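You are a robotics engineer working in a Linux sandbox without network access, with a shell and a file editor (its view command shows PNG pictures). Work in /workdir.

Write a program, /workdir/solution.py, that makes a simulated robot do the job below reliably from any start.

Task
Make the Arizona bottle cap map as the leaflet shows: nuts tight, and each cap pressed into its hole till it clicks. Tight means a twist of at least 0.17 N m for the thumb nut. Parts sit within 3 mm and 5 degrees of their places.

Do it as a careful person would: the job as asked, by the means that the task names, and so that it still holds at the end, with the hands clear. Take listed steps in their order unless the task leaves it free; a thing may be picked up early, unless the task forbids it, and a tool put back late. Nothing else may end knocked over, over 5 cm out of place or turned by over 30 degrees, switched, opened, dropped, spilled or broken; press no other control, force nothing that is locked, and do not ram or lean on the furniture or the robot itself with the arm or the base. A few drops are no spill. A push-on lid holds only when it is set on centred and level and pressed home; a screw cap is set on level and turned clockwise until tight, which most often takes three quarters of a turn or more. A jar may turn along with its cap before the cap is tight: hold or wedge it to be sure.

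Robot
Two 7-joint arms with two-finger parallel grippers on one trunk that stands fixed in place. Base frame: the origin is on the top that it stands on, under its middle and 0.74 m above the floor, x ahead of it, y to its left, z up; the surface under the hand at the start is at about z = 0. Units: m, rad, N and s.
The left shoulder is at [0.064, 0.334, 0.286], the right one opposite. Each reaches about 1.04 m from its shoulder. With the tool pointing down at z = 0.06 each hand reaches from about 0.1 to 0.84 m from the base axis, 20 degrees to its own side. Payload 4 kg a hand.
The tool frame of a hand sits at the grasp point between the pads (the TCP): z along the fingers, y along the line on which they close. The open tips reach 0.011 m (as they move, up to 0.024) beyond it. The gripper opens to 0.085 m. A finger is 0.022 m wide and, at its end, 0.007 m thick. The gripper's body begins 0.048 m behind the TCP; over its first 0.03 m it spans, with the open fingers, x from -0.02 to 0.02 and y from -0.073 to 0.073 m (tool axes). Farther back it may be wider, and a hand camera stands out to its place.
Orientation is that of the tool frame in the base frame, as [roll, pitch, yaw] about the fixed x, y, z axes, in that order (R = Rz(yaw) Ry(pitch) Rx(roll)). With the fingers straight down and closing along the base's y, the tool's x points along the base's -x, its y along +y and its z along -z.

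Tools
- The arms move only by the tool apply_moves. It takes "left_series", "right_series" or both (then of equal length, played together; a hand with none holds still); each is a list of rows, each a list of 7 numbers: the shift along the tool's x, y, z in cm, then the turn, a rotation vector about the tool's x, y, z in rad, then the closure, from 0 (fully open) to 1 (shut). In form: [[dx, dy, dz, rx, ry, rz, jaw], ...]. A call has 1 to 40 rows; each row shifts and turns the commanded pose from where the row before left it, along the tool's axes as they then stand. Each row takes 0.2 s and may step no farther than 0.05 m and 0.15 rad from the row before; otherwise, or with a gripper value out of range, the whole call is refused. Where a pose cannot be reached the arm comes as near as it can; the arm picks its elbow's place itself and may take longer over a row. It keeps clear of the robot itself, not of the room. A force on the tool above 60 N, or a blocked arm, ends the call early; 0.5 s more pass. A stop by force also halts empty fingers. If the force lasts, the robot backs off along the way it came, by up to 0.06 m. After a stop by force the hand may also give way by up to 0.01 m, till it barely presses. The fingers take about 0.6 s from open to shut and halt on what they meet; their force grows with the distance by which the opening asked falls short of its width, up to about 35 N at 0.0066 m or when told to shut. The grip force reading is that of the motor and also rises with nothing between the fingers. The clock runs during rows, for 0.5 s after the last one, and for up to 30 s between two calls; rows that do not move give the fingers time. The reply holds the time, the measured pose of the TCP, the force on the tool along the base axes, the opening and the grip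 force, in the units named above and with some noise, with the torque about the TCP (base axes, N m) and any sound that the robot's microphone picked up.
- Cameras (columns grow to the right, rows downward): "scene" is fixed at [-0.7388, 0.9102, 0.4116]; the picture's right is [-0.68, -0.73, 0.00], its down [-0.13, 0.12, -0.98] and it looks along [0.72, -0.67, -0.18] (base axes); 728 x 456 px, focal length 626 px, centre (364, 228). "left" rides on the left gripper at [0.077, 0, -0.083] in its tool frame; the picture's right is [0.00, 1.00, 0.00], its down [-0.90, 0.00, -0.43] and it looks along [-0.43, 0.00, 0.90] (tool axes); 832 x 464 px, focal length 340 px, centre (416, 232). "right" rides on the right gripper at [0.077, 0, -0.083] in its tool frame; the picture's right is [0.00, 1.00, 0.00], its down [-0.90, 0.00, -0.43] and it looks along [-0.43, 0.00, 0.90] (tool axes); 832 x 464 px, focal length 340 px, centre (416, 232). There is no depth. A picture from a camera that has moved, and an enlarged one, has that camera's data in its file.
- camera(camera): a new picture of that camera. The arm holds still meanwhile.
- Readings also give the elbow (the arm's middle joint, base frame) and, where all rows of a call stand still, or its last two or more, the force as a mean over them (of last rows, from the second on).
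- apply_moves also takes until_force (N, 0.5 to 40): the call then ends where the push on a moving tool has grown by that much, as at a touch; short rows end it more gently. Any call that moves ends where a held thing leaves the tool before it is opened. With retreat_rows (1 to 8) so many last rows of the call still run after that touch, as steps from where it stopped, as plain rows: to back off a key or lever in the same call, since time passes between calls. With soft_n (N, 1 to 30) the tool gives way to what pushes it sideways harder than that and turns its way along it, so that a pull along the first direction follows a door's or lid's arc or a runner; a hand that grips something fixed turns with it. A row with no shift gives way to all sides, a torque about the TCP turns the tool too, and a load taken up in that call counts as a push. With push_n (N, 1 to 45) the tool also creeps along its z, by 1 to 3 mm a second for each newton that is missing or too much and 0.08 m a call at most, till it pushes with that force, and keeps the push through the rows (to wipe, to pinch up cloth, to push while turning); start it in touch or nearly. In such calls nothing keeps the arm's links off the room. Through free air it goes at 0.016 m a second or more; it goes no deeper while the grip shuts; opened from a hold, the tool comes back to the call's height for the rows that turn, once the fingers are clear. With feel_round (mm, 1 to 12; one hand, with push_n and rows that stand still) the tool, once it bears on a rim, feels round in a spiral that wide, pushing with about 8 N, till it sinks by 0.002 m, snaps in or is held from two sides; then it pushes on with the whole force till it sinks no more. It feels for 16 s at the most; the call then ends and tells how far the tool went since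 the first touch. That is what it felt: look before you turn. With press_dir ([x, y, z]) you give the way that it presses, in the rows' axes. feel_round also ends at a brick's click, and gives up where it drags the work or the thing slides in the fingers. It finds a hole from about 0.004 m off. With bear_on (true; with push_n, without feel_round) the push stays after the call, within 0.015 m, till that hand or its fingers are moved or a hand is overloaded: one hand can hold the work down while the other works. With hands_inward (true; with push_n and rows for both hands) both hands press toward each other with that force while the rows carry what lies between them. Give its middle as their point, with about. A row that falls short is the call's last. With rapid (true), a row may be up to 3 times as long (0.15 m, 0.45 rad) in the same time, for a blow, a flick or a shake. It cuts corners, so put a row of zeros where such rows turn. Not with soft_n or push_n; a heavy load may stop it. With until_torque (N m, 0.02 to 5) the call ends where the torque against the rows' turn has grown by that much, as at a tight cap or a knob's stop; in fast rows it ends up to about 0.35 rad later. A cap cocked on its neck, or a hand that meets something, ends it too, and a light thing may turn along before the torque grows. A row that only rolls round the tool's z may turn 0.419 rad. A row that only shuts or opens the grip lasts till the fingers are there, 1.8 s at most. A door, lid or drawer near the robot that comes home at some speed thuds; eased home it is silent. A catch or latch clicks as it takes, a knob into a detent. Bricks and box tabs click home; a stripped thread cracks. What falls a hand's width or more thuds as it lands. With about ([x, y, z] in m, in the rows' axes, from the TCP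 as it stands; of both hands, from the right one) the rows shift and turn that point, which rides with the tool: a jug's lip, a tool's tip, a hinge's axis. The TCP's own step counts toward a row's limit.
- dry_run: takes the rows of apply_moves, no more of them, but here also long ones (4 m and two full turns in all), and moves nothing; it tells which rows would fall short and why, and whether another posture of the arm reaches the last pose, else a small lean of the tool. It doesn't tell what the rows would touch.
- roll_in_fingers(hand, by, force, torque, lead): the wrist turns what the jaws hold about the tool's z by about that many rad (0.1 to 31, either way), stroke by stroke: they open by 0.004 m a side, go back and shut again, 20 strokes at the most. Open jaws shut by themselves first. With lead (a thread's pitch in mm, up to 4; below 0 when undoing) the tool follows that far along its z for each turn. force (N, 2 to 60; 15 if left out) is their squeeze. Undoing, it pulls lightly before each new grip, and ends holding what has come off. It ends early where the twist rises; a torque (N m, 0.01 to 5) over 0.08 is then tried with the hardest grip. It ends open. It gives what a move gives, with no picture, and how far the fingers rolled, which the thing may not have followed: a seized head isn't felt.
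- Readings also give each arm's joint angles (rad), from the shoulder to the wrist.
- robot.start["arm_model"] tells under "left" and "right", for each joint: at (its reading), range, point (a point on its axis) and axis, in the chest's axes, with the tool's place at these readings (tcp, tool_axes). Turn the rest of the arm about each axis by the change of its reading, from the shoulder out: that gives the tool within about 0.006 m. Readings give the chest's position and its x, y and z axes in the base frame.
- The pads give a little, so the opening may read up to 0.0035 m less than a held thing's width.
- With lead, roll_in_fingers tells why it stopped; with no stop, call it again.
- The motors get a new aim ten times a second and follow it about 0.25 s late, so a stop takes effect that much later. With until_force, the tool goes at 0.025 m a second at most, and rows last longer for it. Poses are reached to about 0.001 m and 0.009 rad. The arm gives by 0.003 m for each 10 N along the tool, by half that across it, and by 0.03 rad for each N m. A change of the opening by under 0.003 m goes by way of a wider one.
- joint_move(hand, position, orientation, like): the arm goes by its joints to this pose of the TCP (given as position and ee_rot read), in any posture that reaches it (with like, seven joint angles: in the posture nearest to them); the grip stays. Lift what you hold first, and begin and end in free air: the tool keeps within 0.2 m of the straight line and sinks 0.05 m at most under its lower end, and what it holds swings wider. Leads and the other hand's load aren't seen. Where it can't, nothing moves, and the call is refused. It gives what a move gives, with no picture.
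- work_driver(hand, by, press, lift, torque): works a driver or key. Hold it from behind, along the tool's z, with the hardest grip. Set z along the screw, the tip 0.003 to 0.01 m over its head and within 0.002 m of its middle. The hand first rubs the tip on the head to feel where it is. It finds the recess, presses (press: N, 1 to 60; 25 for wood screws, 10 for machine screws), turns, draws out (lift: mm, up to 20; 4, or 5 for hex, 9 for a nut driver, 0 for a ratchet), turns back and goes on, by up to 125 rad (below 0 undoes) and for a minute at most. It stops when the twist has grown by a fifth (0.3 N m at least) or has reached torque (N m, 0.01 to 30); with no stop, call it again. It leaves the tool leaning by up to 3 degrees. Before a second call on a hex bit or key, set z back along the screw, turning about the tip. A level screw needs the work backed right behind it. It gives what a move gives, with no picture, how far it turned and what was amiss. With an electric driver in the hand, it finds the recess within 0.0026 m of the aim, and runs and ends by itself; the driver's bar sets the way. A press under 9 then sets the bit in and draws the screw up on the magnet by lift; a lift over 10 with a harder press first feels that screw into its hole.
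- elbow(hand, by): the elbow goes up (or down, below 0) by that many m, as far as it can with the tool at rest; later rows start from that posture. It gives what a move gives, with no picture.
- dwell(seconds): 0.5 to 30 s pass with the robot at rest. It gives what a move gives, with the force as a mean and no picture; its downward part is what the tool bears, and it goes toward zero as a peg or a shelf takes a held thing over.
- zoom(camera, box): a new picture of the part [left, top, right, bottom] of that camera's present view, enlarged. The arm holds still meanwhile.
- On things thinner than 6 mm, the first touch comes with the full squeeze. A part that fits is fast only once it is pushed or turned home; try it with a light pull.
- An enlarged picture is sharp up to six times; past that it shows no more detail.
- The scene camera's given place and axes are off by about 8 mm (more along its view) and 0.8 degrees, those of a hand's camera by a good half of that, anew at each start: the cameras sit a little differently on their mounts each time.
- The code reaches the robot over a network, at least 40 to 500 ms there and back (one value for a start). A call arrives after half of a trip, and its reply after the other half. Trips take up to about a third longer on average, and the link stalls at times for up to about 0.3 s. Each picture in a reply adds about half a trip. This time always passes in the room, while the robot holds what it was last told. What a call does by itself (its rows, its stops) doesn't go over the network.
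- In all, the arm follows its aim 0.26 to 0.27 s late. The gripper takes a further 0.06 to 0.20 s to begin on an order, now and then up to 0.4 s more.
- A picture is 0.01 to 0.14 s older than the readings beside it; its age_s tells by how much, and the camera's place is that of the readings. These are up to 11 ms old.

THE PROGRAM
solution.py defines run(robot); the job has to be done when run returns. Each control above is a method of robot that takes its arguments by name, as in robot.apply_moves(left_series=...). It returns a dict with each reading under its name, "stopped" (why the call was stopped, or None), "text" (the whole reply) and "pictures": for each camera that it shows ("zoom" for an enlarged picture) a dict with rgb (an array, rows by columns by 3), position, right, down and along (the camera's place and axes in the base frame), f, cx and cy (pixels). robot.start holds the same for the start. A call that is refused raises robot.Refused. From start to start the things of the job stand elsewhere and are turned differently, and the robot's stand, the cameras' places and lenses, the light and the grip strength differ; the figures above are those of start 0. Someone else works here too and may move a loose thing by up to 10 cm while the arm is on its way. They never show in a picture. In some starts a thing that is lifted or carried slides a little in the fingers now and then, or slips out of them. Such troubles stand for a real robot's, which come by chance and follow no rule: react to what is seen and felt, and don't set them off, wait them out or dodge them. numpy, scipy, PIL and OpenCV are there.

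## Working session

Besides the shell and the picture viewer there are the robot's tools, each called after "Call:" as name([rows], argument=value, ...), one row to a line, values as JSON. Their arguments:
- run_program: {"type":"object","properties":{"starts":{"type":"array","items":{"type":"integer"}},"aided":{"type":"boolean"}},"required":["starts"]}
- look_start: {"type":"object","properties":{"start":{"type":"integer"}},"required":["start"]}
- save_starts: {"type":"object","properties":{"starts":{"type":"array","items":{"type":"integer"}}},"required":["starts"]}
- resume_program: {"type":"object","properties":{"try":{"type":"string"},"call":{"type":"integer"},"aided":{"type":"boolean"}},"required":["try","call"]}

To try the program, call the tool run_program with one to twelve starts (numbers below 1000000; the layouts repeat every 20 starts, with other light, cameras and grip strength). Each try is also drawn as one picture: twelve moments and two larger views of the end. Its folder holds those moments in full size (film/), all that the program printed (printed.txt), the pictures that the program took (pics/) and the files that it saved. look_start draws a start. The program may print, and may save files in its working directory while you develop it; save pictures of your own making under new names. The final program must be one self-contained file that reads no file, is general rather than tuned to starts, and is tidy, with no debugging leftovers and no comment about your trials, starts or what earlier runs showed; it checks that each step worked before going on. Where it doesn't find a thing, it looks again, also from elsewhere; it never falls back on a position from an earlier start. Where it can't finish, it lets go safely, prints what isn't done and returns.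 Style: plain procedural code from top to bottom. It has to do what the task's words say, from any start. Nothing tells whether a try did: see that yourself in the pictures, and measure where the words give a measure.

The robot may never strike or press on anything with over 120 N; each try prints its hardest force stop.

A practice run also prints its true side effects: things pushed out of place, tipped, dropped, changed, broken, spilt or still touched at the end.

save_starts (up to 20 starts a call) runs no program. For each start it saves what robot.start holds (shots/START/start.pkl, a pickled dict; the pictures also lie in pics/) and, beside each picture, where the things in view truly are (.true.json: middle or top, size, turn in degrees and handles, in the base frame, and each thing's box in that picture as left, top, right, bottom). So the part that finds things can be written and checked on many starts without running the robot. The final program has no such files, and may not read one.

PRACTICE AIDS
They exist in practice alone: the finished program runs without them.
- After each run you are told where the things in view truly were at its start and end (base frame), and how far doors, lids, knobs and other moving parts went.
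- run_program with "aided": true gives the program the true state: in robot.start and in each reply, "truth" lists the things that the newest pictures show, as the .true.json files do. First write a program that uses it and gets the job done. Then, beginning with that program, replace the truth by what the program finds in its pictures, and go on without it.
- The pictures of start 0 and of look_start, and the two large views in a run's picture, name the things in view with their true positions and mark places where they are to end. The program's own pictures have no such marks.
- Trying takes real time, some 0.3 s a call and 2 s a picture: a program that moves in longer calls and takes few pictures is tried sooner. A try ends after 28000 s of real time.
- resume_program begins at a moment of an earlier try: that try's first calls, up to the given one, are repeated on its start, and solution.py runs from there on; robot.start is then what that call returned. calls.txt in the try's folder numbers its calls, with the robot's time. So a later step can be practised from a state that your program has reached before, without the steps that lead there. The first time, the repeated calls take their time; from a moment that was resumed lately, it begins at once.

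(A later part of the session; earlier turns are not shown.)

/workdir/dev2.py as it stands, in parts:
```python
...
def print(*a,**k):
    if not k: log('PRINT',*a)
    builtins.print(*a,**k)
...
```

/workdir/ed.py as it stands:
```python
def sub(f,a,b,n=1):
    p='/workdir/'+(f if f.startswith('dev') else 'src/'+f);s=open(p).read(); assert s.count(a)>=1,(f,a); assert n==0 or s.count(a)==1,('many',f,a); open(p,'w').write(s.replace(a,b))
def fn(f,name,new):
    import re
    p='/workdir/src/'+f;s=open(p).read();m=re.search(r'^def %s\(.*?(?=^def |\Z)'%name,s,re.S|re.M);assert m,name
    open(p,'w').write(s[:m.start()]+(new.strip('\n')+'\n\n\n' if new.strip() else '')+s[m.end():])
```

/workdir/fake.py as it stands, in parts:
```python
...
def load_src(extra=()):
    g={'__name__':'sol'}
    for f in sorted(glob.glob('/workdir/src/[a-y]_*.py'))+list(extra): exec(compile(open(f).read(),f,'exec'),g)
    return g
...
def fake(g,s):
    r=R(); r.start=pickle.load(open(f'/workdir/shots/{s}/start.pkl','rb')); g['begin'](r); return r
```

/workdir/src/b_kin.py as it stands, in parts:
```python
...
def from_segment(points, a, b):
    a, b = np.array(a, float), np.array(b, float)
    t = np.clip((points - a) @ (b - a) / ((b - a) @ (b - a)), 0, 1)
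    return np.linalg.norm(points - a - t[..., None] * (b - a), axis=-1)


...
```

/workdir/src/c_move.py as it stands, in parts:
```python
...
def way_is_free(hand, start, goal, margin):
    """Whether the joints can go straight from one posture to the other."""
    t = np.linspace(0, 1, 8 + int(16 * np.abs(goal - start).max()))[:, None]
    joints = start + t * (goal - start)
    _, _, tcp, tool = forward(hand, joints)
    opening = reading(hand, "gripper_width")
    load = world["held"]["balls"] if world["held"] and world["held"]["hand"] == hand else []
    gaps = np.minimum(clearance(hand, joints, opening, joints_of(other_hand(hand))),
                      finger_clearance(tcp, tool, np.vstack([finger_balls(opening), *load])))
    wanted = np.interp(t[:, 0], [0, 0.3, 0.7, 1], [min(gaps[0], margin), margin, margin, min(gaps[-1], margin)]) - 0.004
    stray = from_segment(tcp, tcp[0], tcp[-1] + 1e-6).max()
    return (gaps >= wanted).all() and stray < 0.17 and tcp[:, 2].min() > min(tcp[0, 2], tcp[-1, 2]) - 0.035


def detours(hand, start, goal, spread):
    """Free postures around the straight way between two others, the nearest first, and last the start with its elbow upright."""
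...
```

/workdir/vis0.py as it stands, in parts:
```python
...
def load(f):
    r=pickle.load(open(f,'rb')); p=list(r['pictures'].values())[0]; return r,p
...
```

```bash
cd /workdir && cat data.py | head -80; grep -n "def overview" -A22 src/d_cam.py; cat runs/046_start1110/printed.txt | head; head -30 runs/046_start1110/log.txt | cut -c1-250; ls shots | tr '\n' ' '
```

```text
from fake import *
import json,cv2
np.set_printoptions(precision=4,suppress=True,linewidth=170)
def rdir(s): return f'/workdir/runs/{"010" if s<10 else "011"}_start{s}'
def views(g,s,d=None,pat='sv*.pkl'):
    return [g['as_view'](**pickle.load(open(f,'rb'))) for f in sorted(glob.glob((d or rdir(s))+'/'+pat))]
def truth(s):
    seen={}
    for f in glob.glob(f'/workdir/shots/{s}/pics/*.true.json'):
        for t in json.load(open(f))['things']: seen[(t['name'],tuple(t['centre']))]=t
    T=list(seen.values())
    extra={0:[(0.052,-0.069,0.006),(0.065,-0.139,0.006)],16:[(0.215,-0.274,0.006)]}.get(s,[])
    return T+[dict(name='spacer',centre=list(c),yaw=0,tilt=0) for c in extra]
def save(name,im): cv2.imwrite('/workdir/v/'+name,np.clip(im,0,255).astype(np.uint8)[...,::-1] if im.ndim==3 else np.clip(im,0,255).astype(np.uint8))
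def grid(ims,cols):
    H=max(i.shape[0] for i in ims);W=max(i.shape[1] for i in ims)
    ims=[np.pad(i if i.ndim==3 else np.dstack([i]*3),((0,H-i.shape[0]+2),(0,W-i.shape[1]+2),(0,0))) for i in ims]
    while len(ims)%cols: ims.append(np.zeros_like(ims[0]))
    return np.vstack([np.hstack(ims[i:i+cols]) for i in range(0,len(ims),cols)])
def ortho(g,v,x0,x1,y0,y1,res,z):
    X,Y=np.meshgrid(np.arange(x1,x0,-res),np.arange(y1,y0,-res),indexing='ij')
    uv=(g['project'](v,np.stack([X,Y,np.full_like(X,z)],-1))-0.5).astype(np.float32)
    return cv2.remap(v['rgb'],uv[...,0],uv[...,1],cv2.INTER_LINEAR)
def ready(g,s):
    fake(g,s); g['world']['mount'].update(pickle.load(open('/workdir/mounts.pkl','rb'))[s]); return views(g,s)
def scene(g,s):
    fake(g,s); g['world'].update(pickle.load(open('/workdir/scenes.pkl','rb'))[s]); return views(g,s)
def run_world(g,d):
    s=int(d.split('start')[-1]); fake(g,s); g['world'].update(pickle.load(open(d+'/W.pk','rb'))); return s
def V1(g,d,n): return g['as_view'](**pickle.load(open(f'{d}/{n}.pkl','rb')))
def draw(g,v,outline,c,R,im=None,col=(0,255,0)):
    im=np.ascontiguousarray(v['rgb'].clip(0,255).astype(np.uint8)) if im is None else im
    P,_=outline((v['at']-c)@R)
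    for u in g['project'](v,c+P@R.T)-0.5: cv2.circle(im,tuple(int(x) for x in np.round(np.clip(u,-9999,9999)*16)),16,col,-1,cv2.LINE_AA,4)
    return im
_M={}
def meta(d):
    if d not in _M:
        f=open(f'/workdir/runs/{d}/meta.pk','rb');_M[d]={}
        while True:
            try: m=pickle.load(f);_M[d][m[0]]=m
            except EOFError: break
    return _M[d]
def pic(d,n):
    fs=sorted((f for f in glob.glob(f'/workdir/runs/{d}/pics/*.png') if '/000_' not in f),key=lambda f:int(f.split('/')[-1].split('_')[0]))
    assert len(fs)==len(meta(d)),(len(fs),len(meta(d)))
    return cv2.imread(fs[sorted(meta(d)).index(n)])[...,::-1].copy()
def at(g,d,n):
    """restore the world as it was at picture n; returns the view"""
    _,h,p,st,tr=meta(d)[n];fake(g,int(d.split('start')[-1])%20);import copy;g['world'].update(copy.deepcopy(st));g['TRUTH']=tr
    return g['as_view'](h,dict(p,rgb=pic(d,n)),st['reply'][h+'_gripper_width'])
def upgrade(g):
    W=g['world'];W.setdefault('sill end',W['back wall']-.58)
    if W['back wall']!=.635: W['sill end']=W['back wall']-.58
    for k,(p,h,t) in list(W['blocks'].items()):
        if np.ndim(h)==1: W['blocks'][k]=(p,g['OUTLINE'] if k=='cutout' else g['SQUARE']*h,t)
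_at,_scene=at,scene
def at(g,d,n):
    v=_at(g,d,n);upgrade(g);return v
def scene(g,s):
    v=_scene(g,s);upgrade(g);return v

_at2=at
_G=pickle.load(open('/workdir/gains.pkl','rb'))
def at(g,d,n):
    v=_at2(g,d,n)
    if d in _G: g['world']['gains']=_G[d]
    return v
126:def overview():
127-    """Pictures of the whole work area."""
128-    views = []
129-    for hand, lens, side in OVERVIEW:
130-        make_room(hand)
131-        look_from(hand, lens + world["random"].uniform(-0.012, 0.012, 3), np.radians(side + np.array([0, 20, -20, 45, -45])))
132-        if world["asked opening"][hand] < FULL_OPEN:
133-            set_jaws(hand, FULL_OPEN)
134-        views.append(snap(hand))
135-    return views
136-
survey: no free way for the right arm
survey: no free way for the right arm
survey: no free way for the right arm
Stopped: survey went wrong too often
withdrawing: no free way for the right arm
withdrawing: no free way for the right arm
withdrawing: no free way for the right arm
Stopped: withdrawing went wrong too often
Not done: spacer 1, spacer 2, spacer 3, cutout 1, nut 1, nut 2, nut 3, yellow 1, yellow 2, red 3, yellow 4, red 5, red 6, white 7, red 8, blue 9, blue 10, blue 11, blue 12, blue 13
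   0    0.0 > survey
   2    2.5 . > overview
   2    2.5 PRINT survey: no free way for the right arm
   2    2.5 > survey
   4    4.8 . > overview
   4    4.8 PRINT survey: no free way for the right arm
   4    4.8 > survey
   6    7.2 . > overview
   6    7.2 PRINT survey: no free way for the right arm
   6    7.2 PRINT Stopped: survey went wrong too often
   6    7.2 > back_off [0.33  0.    0.038]
   8   12.0 PRINT withdrawing: no free way for the right arm
   8   12.0 > back_off [0.33  0.    0.038]
   8   12.0 PRINT withdrawing: no free way for the right arm
   8   12.0 > back_off [0.33  0.    0.038]
   8   12.0 PRINT withdrawing: no free way for the right arm
   8   12.0 PRINT Stopped: withdrawing went wrong too often
   8   12.0 PRINT Not done: spacer 1, spacer 2, spacer 3, cutout 1, nut 1, nut 2, nut 3, yellow 1, yellow 2, red 3, yellow 4, red 5, red 6, white 7, red 8, blue 9, blue 10, blue 11, blue 12, blue 13
   8   12.0 END real 17 cpu 4
0 1 10 1010 1030 1050 1070 1090 11 1110 1130 1150 1170 1190 12 1210 1230 1250 1270 1290 13 1310 1330 1350 1370 1390 14 15 16 17 18 19 2 2000 2001 2002 2003 2004 2005 2006 2007 2008 2009 2010 2011 2012 2013 2014 2015 2016 2017 2018 2019 2020 2021 2022 2023 2024 2025 2026 2027 2028 2029 2030 2031 2032 2033 2034 2035 2036 2037 2038 2039 2040 2041 2042 2043 2044 2045 2046 2047 2048 2049 2050 2051 2052 2053 2054 2055 2056 2057 2058 2059 3 4 5 6 7 8 9 
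```

```bash
cd /workdir && cat fake.py; head -20 runs/046_start1110/moves.txt | cut -c1-400; sed -n 85,126p src/d_cam.py
```

```text
import pickle,glob,numpy as np
def load_src(extra=()):
    g={'__name__':'sol'}
    for f in sorted(glob.glob('/workdir/src/[a-y]_*.py'))+list(extra): exec(compile(open(f).read(),f,'exec'),g)
    return g
class R:
    class Refused(Exception): pass
def fake(g,s):
    r=R(); r.start=pickle.load(open(f'/workdir/shots/{s}/start.pkl','rb')); g['begin'](r); return r
1 1.0 a r 2 p [0.4198, -0.2708, 0.3514] F [0.1, 0.2, 0.7] M [0.05, -0.02, 0.0] w 0.0851 g 0.1 j [-0.82, 0.43, -1.44, 1.56, 0.43, 1.53, 2.51]  
2 2.5 a l 4 p [0.4204, 0.0664, 0.3503] F [-0.1, 0.2, -0.6] M [0.0, 0.0, -0.01] w 0.0853 g 0.0 j [0.35, 0.35, -0.43, 1.32, 0.14, 1.5, 2.38]  
3 4.0 a r 1 p [0.4193, -0.2713, 0.3511] F [0.0, -0.1, -0.1] M [0.02, 0.0, 0.02] w 0.0851 g 0.0 j [-0.82, 0.43, -1.44, 1.56, 0.43, 1.53, 2.51]  
4 4.8 a l 1 p [0.4207, 0.0666, 0.3499] F [0.0, 0.2, -0.3] M [-0.01, 0.0, -0.01] w 0.0853 g 0.0 j [0.35, 0.35, -0.43, 1.32, 0.14, 1.5, 2.38]  
5 6.4 a r 1 p [0.4193, -0.2712, 0.3512] F [0.8, -0.3, 0.4] M [-0.02, -0.02, 0.0] w 0.0851 g 0.1 j [-0.82, 0.43, -1.44, 1.56, 0.43, 1.53, 2.51]  
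6 7.2 a l 1 p [0.4196, 0.0661, 0.3495] F [0.0, -0.2, 0.0] M [-0.02, -0.01, 0.01] w 0.0853 g 0.0 j [0.35, 0.35, -0.43, 1.32, 0.14, 1.5, 2.38]  
7 10.0 j l 2 p [0.331, 0.2421, 0.4909] F [-0.4, 0.4, 0.6] M [-0.04, -0.02, 0.01] w 0.0853 g 0.0 j [0.11, -0.18, -0.26, 1.44, 0.08, 1.68, 2.39]  
8 12.0 j l 2 p [0.1998, 0.3649, 0.5679] F [0.1, -0.6, -0.2] M [-0.01, 0.01, -0.02] w 0.0853 g 0.0 j [-0.24, -0.6, 0.0, 1.45, 0.01, 1.8, 2.37]  
    side, lean, scale = (v.ravel() for v in np.meshgrid(sides, leans, (1, 1.3)))
    tool = tool_axes(side, lean)
    lens = target - (distance * scale)[:, None] * (tool @ LENS_AXES[2])
    tcp, opening = lens - tool @ LENS, reading(hand, "gripper_width")
    joints, cost = postures(hand, tcp, tool, 0.0)
    gaps = np.minimum(clearance(hand, joints, opening, REST[other_hand(hand)]), finger_clearance(tcp, tool, finger_balls(opening)))
    cost += 0.15 * np.abs(joints - joints_of(hand)).max(1) + 2 * (scale - 1) + 30 * np.maximum(0, 0.03 - gaps)
    cost[(gaps < 0.012) | hidden(lens, target + 0.01 * UP)] = np.inf
    return joints[cost.argmin()], cost.min()


def can_look(target, distance, **choices):
    return any(np.isfinite(plan_look(hand, target, distance, **choices)[1]) for hand in HANDS)


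def look_at(target, distance, hands=HANDS, **choices):
    """Bring a camera to face a target, and tell whose it is."""
    plans = {hand: plan_look(hand, target, distance, **choices) for hand in hands}
    hand = min(hands, key=lambda name: plans[name][1] + 0.5 * (not at_rest(other_hand(name))))
    if np.isinf(plans[hand][1]):
        raise Trouble(f"no camera can be brought to look at {np.round(target, 2)}")
    make_room(hand)
    travel(hand, plans[hand][0])
    return hand


def watcher(target):
    """The hand whose camera already has a good sight of a place, if any."""
    for hand in HANDS:
        view = present_view(hand)
        way = view["at"] - target
        if (np.linalg.norm(way) < 0.36 and unit(way)[2] > 0.8 and not hidden(view["at"], target + 0.01 * UP)
                and in_sight(view, target + 0.025 * heading(SIDES)).all()):
            return hand
    return None


def close_up(target, width=0.08):
    return snap(watcher(target) or look_at(target, 0.26), target, width)


def overview():
```

```bash
cd /workdir && cat > /tmp/a1.py <<'E'
from t33 import *
import t33,os
g=t33.g=load_src()
S=sorted(int(s) for s in os.listdir('shots'))
import collections
by=collections.defaultdict(list)
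for s in S:
    fake(g,s)
    by[s%20].append((s,g['joints_of']('right'),g['pose_of']('right')[0],g['joints_of']('left'),g['pose_of']('left')[0]))
np.set_printoptions(precision=2)
for k in (10,3,7):
    for r in by[k]: print(k,*r)
R=np.array([r[1] for k in by for r in by[k]]);L=np.array([r[3] for k in by for r in by[k]])
print(R.min(0),R.max(0));print(L.min(0),L.max(0))
R=np.array([r[2] for k in by for r in by[k]]);L=np.array([r[4] for k in by for r in by[k]])
print(R.min(0),R.max(0));print(L.min(0),L.max(0))
E
./py /tmp/a1.py
```

```text
10 10 [-0.77  0.29 -1.32  1.66  0.29  1.41  2.56] [ 0.39 -0.24  0.33] [ 0.13  0.38 -0.56  1.4   0.2   1.42  2.45] [0.45 0.11 0.32]
10 1010 [ 0.56  0.48  1.07  1.57 -0.43  1.35 -2.58] [ 0.5  -0.39  0.27] [ 0.22  0.41 -0.49  1.41  0.2   1.36  2.42] [0.45 0.09 0.3 ]
10 1030 [-2.22 -0.81 -1.35  1.68 -0.79  1.65 -2.26] [ 0.44 -0.32  0.28] [ 0.36  0.48 -0.36  1.47  0.17  1.22  2.4 ] [0.46 0.06 0.24]
10 1050 [ 0.41  0.56  0.95  1.49 -0.46  1.33 -2.57] [ 0.53 -0.41  0.25] [-0.05  0.41 -0.76  1.56  0.29  1.29  2.39] [0.44 0.13 0.28]
10 1070 [ 0.43  0.59  0.91  1.44 -0.47  1.34 -2.64] [ 0.55 -0.38  0.25] [ 0.27  0.45 -0.43  1.51  0.2   1.23  2.41] [0.45 0.08 0.25]
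10 1090 [-0.7   0.53 -1.22  1.43  0.49  1.51  2.65] [ 0.49 -0.32  0.33] [ 0.22  0.33 -0.39  1.39  0.12  1.45  2.54] [0.44 0.12 0.34]
10 1110 [-0.64  0.55 -1.33  1.44  0.53  1.56  2.49] [ 0.47 -0.27  0.34] [ 0.33  0.46 -0.39  1.44  0.18  1.28  2.4 ] [0.45 0.07 0.26]
10 1130 [-0.65  0.59 -1.37  1.49  0.58  1.53  2.44] [ 0.47 -0.27  0.32] [ 0.13  0.36 -0.54  1.44  0.18  1.39  2.47] [0.44 0.12 0.32]
10 1150 [ 0.6   0.53  1.05  1.53 -0.46  1.36 -2.65] [ 0.52 -0.36  0.27] [ 0.37  0.63 -0.33  0.9   0.19  1.64  2.51] [0.54 0.06 0.34]
10 1170 [-0.62  0.62 -1.36  1.5   0.61  1.51  2.4 ] [ 0.48 -0.26  0.31] [ 0.33  0.61 -0.38  0.94  0.22  1.62  2.51] [0.54 0.07 0.34]
10 1190 [-0.58  0.43 -1.01  1.61  0.37  1.31  2.66] [ 0.46 -0.28  0.28] [ 0.18  0.42 -0.52  1.49  0.21  1.29  2.42] [0.45 0.1  0.28]
10 1210 [-2.24 -0.81 -1.32  1.75 -0.78  1.62 -2.17] [ 0.43 -0.34  0.27] [ 0.25  0.4  -0.45  1.4   0.17  1.38  2.44] [0.45 0.09 0.31]
10 1230 [-2.23 -0.8  -1.34  1.72 -0.77  1.62 -2.21] [ 0.43 -0.33  0.28] [ 0.33  0.39 -0.35  1.31  0.13  1.47  2.47] [0.45 0.08 0.34]
10 1250 [-0.6   0.56 -1.09  1.5   0.5   1.38  2.62] [ 0.5  -0.3   0.28] [ 0.13  0.36 -0.54  1.39  0.18  1.45  2.47] [0.44 0.12 0.33]
10 1270 [ 0.74  0.5   1.24  1.51 -0.47  1.47 -2.63] [ 0.49 -0.35  0.31] [ 0.18  0.61 -0.52  1.17  0.29  1.44  2.47] [0.54 0.09 0.28]
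10 1290 [ 0.47  0.52  0.97  1.55 -0.44  1.3  -2.58] [ 0.51 -0.4   0.25] [ 0.31  0.4  -0.38  1.38  0.15  1.39  2.45] [0.45 0.08 0.31]
10 1310 [-0.61  0.57 -1.12  1.45  0.51  1.44  2.62] [ 0.51 -0.3   0.3 ] [ 0.23  0.38 -0.43  1.46  0.16  1.33  2.47] [0.45 0.11 0.29]
10 1330 [-0.92  0.39 -1.53  1.75  0.4   1.39  2.45] [ 0.38 -0.26  0.31] [ 0.42  0.2  -0.3   1.51  0.06  1.44  2.42] [0.37 0.09 0.35]
10 1350 [ 0.67  0.63  1.32  1.65 -0.62  1.36 -2.4 ] [ 0.49 -0.38  0.24] [ 0.03  0.44 -0.72  1.51  0.29  1.31  2.36] [0.45 0.11 0.28]
10 1370 [-0.64  0.4  -0.99  1.69  0.35  1.25  2.72] [ 0.45 -0.3   0.27] [ 0.1   0.37 -0.56  1.51  0.2   1.31  2.46] [0.44 0.12 0.29]
10 1390 [-2.24 -0.79 -1.3   1.73 -0.76  1.65 -2.17] [ 0.42 -0.34  0.29] [ 0.15  0.42 -0.57  1.45  0.23  1.35  2.4 ] [0.45 0.1  0.29]
10 2010 [-0.64  0.57 -1.1   1.42  0.51  1.45  2.68] [ 0.51 -0.33  0.3 ] [ 0.23  0.38 -0.43  1.45  0.16  1.34  2.47] [0.45 0.1  0.3 ]
10 2030 [-0.82  0.27 -1.34  1.64  0.27  1.44  2.59] [ 0.39 -0.25  0.35] [ 0.11  0.35 -0.56  1.39  0.19  1.45  2.48] [0.44 0.12 0.34]
10 2050 [ 1.02  0.55  1.48  1.77 -0.56  1.35 -2.56] [ 0.45 -0.31  0.26] [ 0.14  0.43 -0.55  1.55  0.23  1.23  2.41] [0.45 0.11 0.26]
3 3 [ 0.51  0.56  0.98  1.53 -0.48  1.31 -2.62] [ 0.53 -0.37  0.24] [ 0.42  0.66 -0.3   0.85  0.18  1.65  2.5 ] [0.54 0.04 0.34]
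3 2003 [ 0.5   0.38  1.09  1.69 -0.36  1.29 -2.48] [ 0.45 -0.44  0.27] [ 0.37  0.65 -0.34  1.02  0.2   1.5   2.48] [0.54 0.04 0.29]
3 2023 [-0.92  0.24 -1.37  1.69  0.24  1.41  2.65] [ 0.38 -0.26  0.34] [ 0.31  0.63 -0.41  1.02  0.24  1.53  2.48] [0.54 0.06 0.31]
3 2043 [ 0.48  0.45  0.94  1.66 -0.39  1.23 -2.6 ] [ 0.49 -0.4   0.25] [ 0.25  0.85 -0.76  0.91  0.55  1.54  2.31] [0.57 0.02 0.25]
7 7 [-0.03  0.09  0.53  1.68 -0.05  1.38 -2.57] [ 0.37 -0.5   0.34] [ 0.63  0.87 -0.27  0.49  0.21  1.8   2.38] [ 0.54 -0.07  0.32]
7 2007 [ 0.21  0.29  0.68  1.79 -0.2   1.14 -2.61] [ 0.43 -0.45  0.24] [ 0.59  0.82 -0.27  0.64  0.2   1.7   2.39] [ 0.54 -0.05  0.31]
7 2027 [ 0.34  0.21  0.89  1.58 -0.17  1.43 -2.57] [ 0.42 -0.47  0.34] [ 0.64  0.88 -0.27  0.47  0.21  1.8   2.38] [ 0.54 -0.08  0.32]
7 2047 [ 0.22  0.43  0.84  1.57 -0.33  1.29 -2.47] [ 0.48 -0.48  0.27] [ 0.58  0.77 -0.19  0.74  0.13  1.63  2.43] [ 0.54 -0.03  0.3 ]
[-2.25 -0.83 -1.53  1.34 -0.8   1.12 -2.73] [1.02 0.63 1.58 1.99 0.61 1.76 2.81]
[-0.05  0.2  -0.76  0.47 -0.07  1.21  2.13] [0.97 0.9  0.13 1.57 0.55 1.81 2.54]
[ 0.27 -0.57  0.24] [ 0.55 -0.21  0.35]
[ 0.37 -0.09  0.24] [0.58 0.13 0.35]
```

```bash
cd /workdir && cat > /tmp/a2.py <<'E'
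from t33 import *
import t33,os,time
from scipy.spatial.transform import Rotation
g=t33.g=load_src()
W=g['world']
def setj(h,j):
    _,_,p,T=g['forward'](h,j)
    W['reply']=dict(W['reply']);W['reply'][h+'_joint angles']=list(j);W['reply'][h+'_position']=p[0];W['reply'][h+'_ee_rot']=Rotation.from_matrix(T[0]).as_euler('xyz')
fake(g,1110)
setj('right',np.array([-0.82, 0.43, -1.44, 1.56, 0.43, 1.53, 2.51]));setj('left',np.array([0.35, 0.35, -0.43, 1.32, 0.14, 1.5, 2.38]))
h='right';st=g['joints_of'](h);goal=np.append(g['REST'][h][:6],st[6])
t=np.linspace(0,1,12)[:,None];J=st+t*(goal-st)
P,_,tcp,tool=g['forward'](h,J)
L,r,_,_=g['arm_balls'](h,J)
hb=g['hand_balls'](.085);H=g['carried'](hb,tcp,tool)
np.set_printoptions(precision=3)
print(np.c_[tcp,P[:,3],g['clearance'](h,J,.085,g['joints_of']('left')),(g['from_room'](L)-r).min(1),(g['from_room'](H)-hb[:,3]).min(1)])
up,a=g['postures'](h,tcp[:1],g['tool_axes']([0.0]),0.0);up[:,6]=st[6];print(up,a)
J=st+t*(up[0]-st)
P,_,tcp,tool=g['forward'](h,J)
L,r,_,_=g['arm_balls'](h,J)
hb=g['hand_balls'](.085);H=g['carried'](hb,tcp,tool)
print(np.c_[tcp,P[:,3],g['clearance'](h,J,.085,g['joints_of']('left')),(g['from_room'](L)-r).min(1),(g['from_room'](H)-hb[:,3]).min(1)])
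print(np.array(W['robot'].start['arm_model'][h]['range']))
E
./py /tmp/a2.py
```

```text
[[ 0.418 -0.274  0.35   0.168 -0.462  0.671 -0.068 -0.068  0.125]
 [ 0.414 -0.28   0.356  0.153 -0.432  0.684 -0.058 -0.058  0.122]
 [ 0.408 -0.287  0.368  0.135 -0.404  0.694 -0.042 -0.042  0.118]
 [ 0.402 -0.293  0.383  0.112 -0.378  0.701 -0.021 -0.021  0.114]
 [ 0.393 -0.299  0.402  0.087 -0.356  0.705 -0.004 -0.004  0.111]
 [ 0.383 -0.305  0.425  0.059 -0.338  0.707  0.011  0.011  0.107]
 [ 0.37  -0.31   0.449  0.028 -0.323  0.706  0.022  0.022  0.097]
 [ 0.355 -0.315  0.475 -0.003 -0.313  0.702  0.028  0.028  0.096]
 [ 0.336 -0.321  0.501 -0.036 -0.307  0.695  0.032  0.032  0.094]
 [ 0.315 -0.328  0.526 -0.069 -0.305  0.686  0.033  0.033  0.087]
 [ 0.291 -0.338  0.55  -0.102 -0.308  0.674  0.03   0.03   0.058]
 [ 0.265 -0.349  0.572 -0.134 -0.316  0.659  0.024  0.024  0.031]]
[[0.152 0.123 0.    1.588 0.    1.431 2.51 ]] [0.]
[[ 0.418 -0.274  0.35   0.168 -0.462  0.671 -0.068 -0.068  0.125]
 [ 0.417 -0.271  0.339  0.172 -0.444  0.676 -0.064 -0.064  0.129]
 [ 0.415 -0.27   0.331  0.173 -0.426  0.68  -0.061 -0.061  0.132]
 [ 0.414 -0.269  0.325  0.173 -0.41   0.684 -0.05  -0.05   0.133]
 [ 0.413 -0.268  0.322  0.17  -0.394  0.687 -0.037 -0.037  0.134]
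 [ 0.412 -0.268  0.32   0.165 -0.38   0.69  -0.025 -0.025  0.134]
 [ 0.412 -0.269  0.321  0.159 -0.367  0.693 -0.015 -0.015  0.134]
 [ 0.413 -0.269  0.324  0.152 -0.355  0.696 -0.005 -0.005  0.133]
 [ 0.414 -0.27   0.328  0.143 -0.345  0.698  0.003  0.003  0.133]
 [ 0.415 -0.271  0.334  0.133 -0.337  0.7    0.009  0.009  0.134]
 [ 0.417 -0.272  0.342  0.123 -0.332  0.702  0.014  0.014  0.133]
 [ 0.418 -0.274  0.35   0.112 -0.328  0.704  0.017  0.017  0.131]]
[[-3.054  3.054]
 [-2.199  2.199]
 [-3.054  3.054]
 [ 0.035  2.531]
 [-3.054  3.054]
 [-2.042  2.042]
 [-3.054  3.054]]
```

```bash
cd /workdir && cat > /tmp/e1.py <<'E'
from ed import *
sub('c_move.py','''    wanted = np.interp(t[:, 0], [0, 0.3, 0.7, 1], [min(gaps[0], margin), margin, margin, min(gaps[-1], margin)]) - 0.004
    stray = from_segment(tcp, tcp[0], tcp[-1] + 1e-6).max()
    return (gaps >= wanted).all() and''','''    wanted = np.interp(t[:, 0], [0, 0.3, 0.7, 1], [min(gaps[0], margin), margin, margin, min(gaps[-1], margin)])
    if gaps[0] < -0.01:
        # The arm stands where an obstacle is only guessed to be: it is enough to keep drawing away.
        wanted = np.minimum(wanted, np.maximum.accumulate(gaps))
    stray = from_segment(tcp, tcp[0], tcp[-1] + 1e-6).max()
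    return (gaps >= wanted - 0.004).all() and''')
E
./py /tmp/e1.py; cat > /tmp/a3.py <<'E'
from t33 import *
import t33,os,time
from scipy.spatial.transform import Rotation
g=t33.g=load_src()
W=g['world']
def setj(h,j):
    _,_,p,T=g['forward'](h,j)
    W['reply']=dict(W['reply']);W['reply'][h+'_joint angles']=list(j);W['reply'][h+'_position']=p[0];W['reply'][h+'_ee_rot']=Rotation.from_matrix(T[0]).as_euler('xyz')
def slide(h,tcp,tool=None,**k):
    j=g['joints_of'](h);_,_,p0,T=g['forward'](h,j)
    for t in np.linspace(0,1,15):
      for _ in range(3):
        P,A,p,R=g['forward'](h,j)
        e=np.r_[p0[0]+t*(tcp-p0[0])-p[0],Rotation.from_matrix(T[0]@R[0].T).as_rotvec()]
        J=np.c_[np.cross(A[0],p[0]-P[0]),A[0]].T
        j=j+np.linalg.pinv(J)@e
    setj(h,j)
LOG=[]
def swing(h,p,splits=3): LOG.append(h[0]);setj(h,p)
g['slide']=slide;g['swing']=swing;g['snap']=lambda h,*a:None;g['set_jaws']=lambda *a:None
np.set_printoptions(precision=2)
def one(s):
    fake(g,s);LOG.clear();t=time.time()
    g['rise']();j=[g['joints_of'](h) for h in g['HANDS']]
    c=[float(g['clearance'](h,j[i][None],.085,j[1-i])[0]) for i,h in enumerate(g['HANDS'])]
    try: g['overview']();r='ok'
    except g['Trouble'] as e: r=str(e)
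    return s,r,''.join(LOG),np.round(c,3),j[0],round(time.time()-t,1)
S=sorted(int(s) for s in os.listdir('shots'))
R=Pool(2).map(one,S)
for r in R:
    if r[1]!='ok' or r[3].min()<-.01 or r[-1]>2 or len(r[2])>11: print(*r)
print(len(R),sum(r[1]=='ok' for r in R))
E
time ./py /tmp/a3.py
```

```text
5 ok rllllrrr [-0.04  0.07] [-0.95  0.23 -1.4   1.66  0.23  1.45  2.67] 0.4
10 ok rllllrrr [-0.05  0.07] [-0.78  0.28 -1.33  1.61  0.27  1.46  2.57] 0.3
13 ok rrllllrrr [0.06 0.07] [ 1.02  0.22  1.32  1.62 -0.22  1.46 -2.83] 2.3
14 ok rrllllrrr [0.05 0.08] [ 1.    0.2   1.27  1.62 -0.2   1.45 -2.86] 2.3
18 ok rllllrrr [-0.05  0.07] [-0.69  0.31 -1.29  1.58  0.3   1.47  2.52] 0.4
19 ok rrllllrrr [0.04 0.08] [ 0.86  0.16  1.06  1.62 -0.14  1.44 -2.93] 2.1
1010 ok rrllllrrr [0.05 0.07] [ 0.95  0.19  1.2   1.62 -0.18  1.45 -2.88] 2.3
1090 ok rllllrrr [-0.08  0.07] [-0.95  0.37 -1.36  1.57  0.36  1.5   2.72] 0.3
1110 ok rllllrrr [-0.07  0.07] [-0.81  0.44 -1.44  1.56  0.43  1.53  2.5 ] 0.3
1130 ok rllllrrr [-0.07  0.07] [-0.82  0.48 -1.51  1.56  0.48  1.55  2.45] 0.3
1170 ok rllllrrr [-0.07  0.07] [-0.79  0.49 -1.51  1.55  0.49  1.56  2.42] 0.3
1190 ok rllllrrr [-0.04  0.07] [-0.72  0.26 -1.09  1.56  0.23  1.46  2.76] 0.3
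1250 ok rllllrrr [-0.06  0.07] [-0.86  0.32 -1.25  1.57  0.3   1.48  2.73] 0.3
1310 ok rllllrrr [-0.06  0.07] [-0.88  0.34 -1.29  1.57  0.32  1.48  2.72] 0.3
1330 ok rllllrrr [-0.08  0.08] [-0.95  0.37 -1.57  1.65  0.37  1.5   2.48] 0.3
1370 ok rllllrrr [-0.04  0.07] [-0.76  0.25 -1.06  1.57  0.22  1.45  2.83] 0.3
2003 ok rrllllrrr [0.05 0.07] [ 0.92  0.18  1.15  1.62 -0.17  1.45 -2.9 ] 2.1
2010 ok rllllrrr [-0.06  0.07] [-0.94  0.32 -1.27  1.57  0.31  1.48  2.79] 0.3
2018 ok rllllrrr [-0.05  0.07] [-0.63  0.33 -1.28  1.56  0.32  1.48  2.48] 0.3
2019 ok rrrllllrrr [0.06 0.07] [ 1.1   0.42  1.64  1.62 -0.42  1.55 -2.58] 2.1
2021 ok rllllrrr [-0.05  0.07] [-0.75  0.29 -1.32  1.61  0.28  1.46  2.55] 0.3
2022 ok rrllllrrr [0.06 0.07] [ 1.08  0.3   1.47  1.62 -0.3   1.49 -2.73] 2.1
2023 ok rllllrrr [-0.04  0.07] [-0.92  0.23 -1.38  1.65  0.23  1.45  2.66] 0.3
2025 ok rllllrrr [-0.04  0.07] [-0.94  0.23 -1.39  1.66  0.22  1.45  2.67] 0.3
2028 ok rllllrrr [-0.05  0.07] [-0.86  0.25 -1.36  1.64  0.25  1.46  2.63] 0.3
2030 ok rllllrrr [-0.05  0.07] [-0.82  0.27 -1.34  1.63  0.26  1.46  2.6 ] 0.3
2031 ok rllllrrr [-0.04  0.07] [-0.76  0.25 -1.07  1.57  0.22  1.45  2.82] 0.3
2033 ok rrllllrrr [0.05 0.08] [ 0.95  0.19  1.19  1.62 -0.17  1.45 -2.89] 2.1
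2038 ok rllllrrr [-0.04  0.07] [-0.68  0.26 -1.06  1.56  0.22  1.46  2.75] 0.3
2039 ok rrllllrrr [0.06 0.07] [ 1.04  0.24  1.35  1.63 -0.23  1.47 -2.81] 2.2
2048 ok rllllrrr [-0.04  0.07] [-0.78  0.25 -1.07  1.57  0.22  1.45  2.84] 0.3
2050 ok rrrllllrrr [0.07 0.07] [ 1.18  0.42  1.65  1.62 -0.42  1.55 -2.66] 2.2
2054 ok rrllllrrr [0.05 0.07] [ 0.95  0.18  1.18  1.62 -0.17  1.45 -2.89] 2.3
2058 ok rllllrrr [-0.07  0.07] [-0.83  0.43 -1.43  1.56  0.42  1.52  2.53] 0.3
2059 ok rrllllrrr [0.04 0.07] [ 0.83  0.15  1.02  1.62 -0.13  1.44 -2.94] 2.1
100 100
real	0m58.459s
user	1m52.642s
sys	0m0.209s
```

```bash
cd /workdir && cat > /tmp/a4.py <<'E'
exec(open('/tmp/a3.py').read().split('def one')[0])
SC=pickle.load(open('scenes.pkl','rb'))
print({s:(round(SC[s]['side wall'],3),round(SC[s]['back wall'],3)) for s in SC})
out=[]
for s in sorted(int(s) for s in os.listdir('shots')):
    fake(g,s);k=s%20
    if k not in SC: continue
    for n in('side wall','back wall','leaflet'): W[n]=SC[k][n]
    W['sill end']=W['back wall']-.58
    def c():
        j=[g['joints_of'](h) for h in g['HANDS']]
        return [float(g['clearance'](h,j[i][None],.085,j[1-i])[0]) for i,h in enumerate(g['HANDS'])]
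    a=c();g['rise']();b=c()
    out.append((min(b),s,np.round(a,3),np.round(b,3)))
np.set_printoptions(precision=3)
for o in sorted(out,key=lambda o:o[0])[:12]: print(o)
E
./py /tmp/a4.py
```

```text
{0: (np.float64(-0.585), np.float64(0.644)), 1: (np.float64(-0.525), np.float64(0.689)), 2: (np.float64(-0.573), np.float64(0.734)), 3: (np.float64(-0.534), np.float64(0.743)), 4: (np.float64(-0.531), np.float64(0.689)), 5: (np.float64(-0.531), np.float64(0.695)), 6: (np.float64(-0.618), np.float64(0.731)), 7: (np.float64(-0.573), np.float64(0.686)), 8: (np.float64(-0.537), np.float64(0.692)), 9: (np.float64(-0.585), np.float64(0.641)), 10: (np.float64(-0.525), np.float64(0.689)), 11: (np.float64(-0.525), np.float64(0.734)), 12: (np.float64(-0.627), np.float64(0.692)), 13: (np.float64(-0.528), np.float64(0.689)), 14: (np.float64(-0.582), np.float64(0.743)), 15: (np.float64(-0.621), np.float64(0.734)), 16: (np.float64(-0.477), np.float64(0.731)), 17: (np.float64(-0.573), np.float64(0.731)), 18: (np.float64(-0.531), np.float64(0.743)), 19: (np.float64(-0.534), np.float64(0.695))}
(-0.03567200527837283, 2058, array([-0.03 ,  0.174]), array([-0.036,  0.105]))
(-0.03445616279610905, 1330, array([-0.034,  0.107]), array([-0.034,  0.106]))
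(-0.033972004151011335, 1090, array([-0.019,  0.086]), array([-0.034,  0.08 ]))
(-0.02306652407522501, 2010, array([-0.016,  0.124]), array([-0.023,  0.08 ]))
(-0.022157542175281972, 1130, array([-0.025,  0.109]), array([-0.022,  0.079]))
(-0.02168526316814067, 1310, array([-0.011,  0.128]), array([-0.022,  0.08 ]))
(-0.020372556870538114, 1170, array([-0.024,  0.082]), array([-0.02,  0.08]))
(-0.018678464966696957, 1110, array([-0.013,  0.141]), array([-0.019,  0.08 ]))
(-0.01659876715097635, 1250, array([-0.008,  0.09 ]), array([-0.017,  0.08 ]))
(-0.0034549377945051335, 10, array([-0.005,  0.1  ]), array([-0.003,  0.08 ]))
(-0.0033340017425498025, 2021, array([-0.006,  0.151]), array([-0.003,  0.08 ]))
(-0.0027497320190603136, 2030, array([-0.003,  0.089]), array([-0.003,  0.08 ]))
```

```bash
cd /workdir && cat src/k_plan.py
```

```text
# ---------------------------------------------------------------- planning grips

def rate(hand, tcp, tool, opening, closed, but=None, hover=HOVER):
    """The cost of working at each tool pose, coming down from above, and the posture to come from."""
    cost = np.full(len(tcp), np.inf)
    above = np.zeros((len(tcp), 7))
    balls = np.vstack([finger_balls(width) for width in (opening, (opening + closed) / 2, closed)])
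    fingers = np.minimum(finger_clearance(tcp, tool, balls, but), finger_clearance(tcp + hover * UP, tool, balls, but))
    for swing in (0.0, 0.5, -0.5):
        tried = np.flatnonzero((fingers > 0.0005) & (cost > 0.8))
        if not len(tried):
            break
        total, gaps = 0, np.inf
        for height in (0, hover):
            joints, awkward = postures(hand, tcp[tried] + height * UP, tool[tried], swing)
            gaps = np.minimum(gaps, clearance(hand, joints, opening, REST[other_hand(hand)]))
            total = total + awkward / 2
        total = np.where(gaps > 0.004, total + 50 * np.maximum(0, 0.025 - gaps), np.inf)
        better = total < cost[tried]
        cost[tried[better]], above[tried[better]] = total[better], joints[better]
    return cost + 400 * np.maximum(0, 0.002 - fingers), above


def cheapest(hand, tcp, tool, opening, closed, extra=0.0, but=None, hover=HOVER):
    """The best of several tool poses for one hand."""
    cost, above = rate(hand, tcp, tool, opening, closed, but, hover)
    cost = cost + extra + 0.06 * np.abs(above - joints_of(hand)).max(1)
    i = cost.argmin()
    return {"cost": cost[i], "hand": hand, "tcp": tcp[i], "tool": tool[i], "above": above[i],
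            "opening": opening, "index": i}


def corner_poses(kind, corner, side, lean, sign):
    """Tool poses that bring a lower corner of the pads, the back one for a positive sign, to a point."""
    tool = tool_axes(side, lean)
    return corner + 0.011 * sign[:, None] * tool[:, :, 0] - tip_reach(2 * SIZE[kind][0]) * tool[:, :, 2], tool


def sides_of(part):
    axis = part["axis"]
    return SIDES if abs(axis[2]) > 0.97 else np.arctan2(axis[1], axis[0]) + np.array([0, np.pi])


def side_grips(part, leans):
    """Tool poses that take a part across its round side, and a cap across its rim."""
    kind, middle = part["kind"], part["centre"]
    side, lean = (v.ravel() for v in np.meshgrid(sides_of(part), leans))
    inset = np.sign(lean) * np.interp(np.abs(lean), [0.17, 0.45, 0.8, 1.05], [0.010, 0.005, 0, -0.003])
    if kind == "cap":
        middle, depth = middle - SIZE[kind][1] / 2 * part["axis"], np.interp(np.abs(lean), [0, 0.26], [0.0031, 0.0053])
    else:
        depth = min(half_height(kind, part["axis"]) - TIPS_ABOVE_FOOT[kind], 0.007, middle[2] - support(middle) - 0.002)
    return corner_poses(kind, middle - np.outer(depth, UP) - inset[:, None] * heading(side), side, lean, np.sign(lean))


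def skirt_grips(cap):
    """Tool poses that take a cap whose rim lies on something: only the corners of the pads hold on its sloping skirt."""
    side, sign = (v.ravel() for v in np.meshgrid(sides_of(cap), (1, -1)))
    corner = cap["centre"] - 0.002 * cap["axis"] - 0.001 * sign[:, None] * heading(side)
    return corner_poses("cap", corner, side, sign * SKIRT_LEAN - np.arcsin(heading(side) @ cap["axis"]), sign)


def face_grips(part):
    """Tool poses that pinch the upper half of a part that stands on its edge by its two faces."""
    radius, height = SIZE[part["kind"]]
    side, lean = (v.ravel() for v in np.meshgrid(sides_of(part) + np.pi / 2, LEANS[:5]))
    tool, middle = tool_axes(side, lean), part["centre"] - 0.4 * radius * part["axis"][2] * part["axis"] * [1, 1, 0]
    middle[2] = max(middle[2], support(middle) + 0.002)
    return middle - tip_reach(height) * tool[:, :, 2], tool


def grips(part, leans):
    """The kinds of grip that suit a part, each with its tool poses, its cost, the opening asked for, and the widths that it may hold."""
    kind, (radius, height) = part["kind"], SIZE[part["kind"]]
    squeeze, give = (RIM_SQUEEZE, 0.0016) if kind == "cap" else (0.0, 0.003)
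    found = [("side", side_grips(part, leans), 0.0, squeeze, (2 * radius - give, 2 * radius + 0.0032))]
    if len(leans) > 1 and kind == "cap" and part["axis"][2] > 0.8:
        found.append(("skirt", skirt_grips(part), 1.5, SKIRT_SQUEEZE, (2 * radius - 0.0062, 2 * radius - 0.003)))
    if len(leans) > 1 and abs(part["axis"][2]) < 0.55:
        found.append(("face", face_grips(part), 2.0, 0.0, (height - 0.0045, height + 0.0025)))
    return [dict(zip(("way", "poses", "cost", "squeeze", "widths"), grip)) for grip in found]


def upright_lean(kind, axis):
    """The lean of the tool at which a part stands upright, for its axis in the tool frame. A spacer has no wrong end."""
    ends = 2 if kind == "spacer" else 1
    return wrap(ends * (np.arctan2(axis[..., 0], -axis[..., 2]) - LEAN_RANGE.mean())) / ends + LEAN_RANGE.mean()


def tilt_cost(tilt, most):
    """The cost of setting a part down at a tilt; from beyond most it would not end upright."""
    return 2 * np.maximum(0, np.abs(tilt) - 0.2) + 5 * (np.abs(tilt) > most)


def plan_grip(hand, part, grip, leans, onward, relay, whim=0.0):
    """The best pose for a grip. onward is the cost of putting the part on its seat at each lean, relay that of setting it down first."""
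    kind, (tcp, tool) = part["kind"], grip["poses"]
    nudges = NUDGES if len(leans) > 1 else NUDGES[:1]
    extra = np.repeat(300 * np.abs(nudges).sum(1), len(tcp)) + grip["cost"]
    tcp = np.vstack([tcp + along * np.cross(UP, tool[:, :, 1]) + up * UP for along, up in nudges])
    tool = np.tile(tool, (len(nudges), 1, 1))
    if grip["way"] == "face":
        width, direct, indirect = SIZE[kind][1] + 0.004, np.full(len(tcp), np.inf), relay
    else:
        width, needed = 2 * SIZE[kind][0], upright_lean(kind, part["axis"] @ tool)
        off = np.abs(needed[:, None] - leans)
        direct = np.where(off.min(1) < 0.1, onward[off.argmin(1)], np.inf)
        indirect = relay + tilt_cost(needed - np.clip(needed, *LEAN_RANGE), WIPE_TILTS[1] - 0.1)
    extra += np.minimum(direct, indirect) + 0.8 * np.abs(lean_of(tool)) + world["random"].uniform(0, whim, len(tcp))
    plan = cheapest(hand, tcp, tool, width + 0.012, width, extra, part)
    return dict(plan, part=part, grip=grip, direct=(direct < indirect)[plan["index"]])


def put_costs(hand, kind, seat, leans):
    """The cost of putting a part on its seat, for each lean of the tool. A nut is turned from straight above."""
    width = 2 * SIZE[kind][0]
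    tcp, tool = side_grips({"kind": kind, "centre": seat + 0.01 * (kind == "cap") * UP, "axis": UP}, leans)
    costs = rate(hand, tcp, tool, width + 0.008, width)[0].reshape(len(leans), -1).min(1)
    return np.where((leans == 0) | (kind != "nut"), costs + 0.15 * (not at_rest(other_hand(hand))), np.inf)


def held_lean():
    """The lean of the tool at which the held part stands upright."""
    lean = upright_lean(kind_of(world["held"]["name"]), world["held"]["turn"][:, 2])
    return lean if abs(lean) > 0.07 else 0.0


def lowest_of_hand(tool):
    """How far the hand reaches below the centre of the held part, for each of some tool axes."""
    held = world["held"]
    opening = reading(held["hand"], "gripper_width") + 0.008
    balls = np.vstack([finger_balls(opening), finger_balls(opening - 0.008), hand_balls(opening)])
    return -(carried(balls, -tool @ held["centre"], tool)[..., 2] - balls[:, 3]).min(1)


def plan_put(seat):
    """How to put the held part upright on its seat, or as near above it as the fingers allow."""
    held = world["held"]
    kind = kind_of(held["name"])
    width, tool = 2 * SIZE[kind][0], tool_axes(SIDES, held_lean())
    short = np.maximum(0, support(seat) + 0.002 + lowest_of_hand(tool) - seat[2])
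    tcp = seat + np.outer(short, UP) - tool @ held["centre"]
    plan = cheapest(held["hand"], tcp, tool, width + 0.008, width, hover=SEAT_HOVER[kind])
    if np.isinf(plan["cost"]):
        raise Trouble(f"the {held['name']} part cannot be put in its place with this grip")
    return plan


def plan_above(tips, width, hover, hands=HANDS, but=None):
    """How to bring the finger tips, so far apart, straight down to a point."""
    tcp = np.tile(tips + tip_reach(width) * UP, (len(SIDES), 1))
    plans = [cheapest(hand, tcp, tool_axes(SIDES), width + 0.008, width, 0.15 * (not at_rest(other_hand(hand))), but, hover)
             for hand in hands]
    plan = min(plans, key=lambda plan: plan["cost"])
    if np.isinf(plan["cost"]):
        raise Trouble(f"no hand can get above {np.round(tips, 2)}")
    return plan


def best_grip(name, seat, misses, whim):
    """The plan for taking the next part: straight from above where that goes well, else with any lean.

    A part that has strayed onto the plaque comes first, since it is in the way there. A grip that has missed costs more."""
    parts = [part for part in world["loose"] if part["name"] == name]
    parts = [part for part in parts if from_block(part["centre"] * [1, 1, 0], *world["blocks"]["plaque"]) < 0] or parts
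    for leans in (LEANS[:1], LEANS):
        onward = {hand: put_costs(hand, kind_of(name), seat, leans) for hand in HANDS}
        relay = RELAY_COST + min(2, *(costs[0] for costs in onward.values()))
        plans = [plan_grip(hand, part, dict(grip, cost=grip["cost"] + 1.25 * misses.count(grip["way"])), leans, onward[hand], relay, whim)
                 for part in parts for grip in grips(part, leans) for hand in HANDS]
        best = min(plans, key=lambda plan: plan["cost"])
        if best["cost"] < RELAY_COST - 0.5:
            break
    return best


def free_spots(on_pegs):
    """Clear and level places at the height of their floor, or the empty pegs."""
    if on_pegs:
        return [np.append(at[:2], top) for at, _, top in world["posts"]["pegs"] if not is_taken(at, 0.025)]
    spots = level_grid((0.14, -0.46), (0.52, world["map"][1] + 0.1), 0.015, 0).reshape(-1, 3)
    spots[:, 2] = support(spots)
    around = spots[:, None] + np.vstack([radius * heading(SIDES) for radius in (0.008, 0.016, 0.024, 0.032)]) + 0.005 * UP
    level = (support(around) == spots[:, 2:]).all(1) & (spots[:, 2] <= PLAQUE_TOP)
    return list(spots[level & (from_kit(around).min(1) > 0.004) & (from_room(spots) > 0.04)])


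def set_down_tools(kind, axis):
    """Tool axes in which to set down a part that has an axis in the tool frame, and the tilt that it then has."""
    if abs(axis[1]) > 0.7:
        roll = Rotation.from_rotvec([-np.sign(axis[1]) * FACE_ROLL, 0, 0]).as_matrix()
        return tool_axes(SIDES) @ roll, np.full(len(SIDES), np.pi / 2 - FACE_ROLL)
    needed = upright_lean(kind, axis)
    leans = np.clip(needed, *LEAN_RANGE) * (np.array([1, 0.9, 0.75, 0.55]) if abs(needed) > 0.4 else np.ones(1))
    side, lean = (v.ravel() for v in np.meshgrid(SIDES, leans))
    return tool_axes(side, lean), np.abs(needed - lean)


def ways_down(kind, axis, on_pegs):
    """For a part with an axis in the tool frame: tool axes, its tilts, its centres from the spot, the wipes that lead there, and costs.

    A cap turns about the line between the fingers, so wiping its lower edge across a peg brings it toward upright."""
    tool, tilt = set_down_tools(kind, axis)
    axes, lowest = tool @ axis, 0.002 + lowest_of_hand(tool)
    if on_pegs:
        radius, height = SIZE[kind]
        centres = np.outer(np.minimum(radius * np.sin(tilt), WIPE_HEIGHT), UP) + height / 2 * axes
        lifts = np.maximum(0, lowest + TRAY_TOP - PEG_TOP - centres[:, 2])
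        wipes = -WIPE_LENGTH * unit(axes * [1, 1, 0]) * (tilt > WIPE_TILTS[0])[:, None]
        costs = tilt_cost(tilt, WIPE_TILTS[1]) + 5 * np.clip(tilt - 1.5, 0, 0.4)
    else:
        centres = np.outer([half_height(kind, one) for one in axes], UP)
        lifts, wipes, costs = np.maximum(0, lowest - centres[:, 2]), 0 * axes, 2 + tilt_cost(tilt, 1.17)
    return tool, tilt, centres + np.outer(lifts, UP), wipes, costs + 150 * lifts


def plans_to_set_down(seat):
    """Plans for setting the held part down as upright as may be, where it can be taken again for its seat; the best first."""
    held = world["held"]
    hand, kind, axis = held["hand"], kind_of(held["name"]), held["turn"][:, 2]
    width, onward = reading(hand, "gripper_width"), {name: put_costs(name, kind, seat, LEANS[:1]) for name in HANDS}
    plans = []
    for on_pegs in (True, False) if kind == "cap" and abs(axis[1]) < 0.7 else (False,):
        tool, tilt, centres, wipes, costs = ways_down(kind, axis, on_pegs)
        spots = sorted(free_spots(on_pegs), key=lambda spot: np.linalg.norm(spot[:2] - [0.33, seat[1] - 0.15]))
        for spot in spots[::max(1, len(spots) // 20)]:
            tcp = spot + centres - tool @ held["centre"]
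            at_end = rate(hand, tcp, tool, width + 0.01, width)[0] if wipes.any() else 0
            plan = cheapest(hand, tcp - wipes, tool, width + 0.01, width, costs + at_end / 2)
            if np.isfinite(plan["cost"]):
                part = {"name": held["name"], "kind": kind, "centre": spot + half_height(kind, UP) * UP, "axis": UP}
                clear_of_floor = dict(part, centre=spot + 0.01 * UP)
                again = min(plan_grip(name, clear_of_floor, grips(clear_of_floor, LEANS[:1])[0], LEANS[:1], onward[name], 6)["cost"]
                            for name in HANDS)
                cost = plan["cost"] + min(again, 6) + 2 * np.linalg.norm(plan["tcp"] - pose_of(hand)[0])
                plans.append(dict(plan, part=part, tilt=tilt[plan["index"]], wipe=wipes[plan["index"]], cost=cost))
    return sorted(plans, key=lambda plan: plan["cost"])


def plan_roll(plan):
    """The posture above a nut from which the hand can roll clockwise the farthest, and that angle."""
    hand = plan["hand"]
    joints = np.tile(postures(hand, plan["tcp"][None], plan["tool"][None], plan["above"][2])[0], (55, 1))
    _, axes, _, tool = forward(hand, joints[0])
    joints[:, 6] = np.linspace(-2.7, 2.7, 55) * np.sign(axes[0, 6] @ tool[0, :, 2])
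    gaps = clearance(hand, joints, plan["opening"], REST[other_hand(hand)])
    _, first, last = max((min(gaps[first:last + 1].min(), 0.018) * 250 + 0.1 * (last - first) - 0.02 * abs(first + last - 54), first, last)
                         for first in range(55) for last in range(first + 8, min(first + 37, 55)))
    return np.append(plan["above"][:6], joints[first, 6]), 0.1 * (last - first)
```

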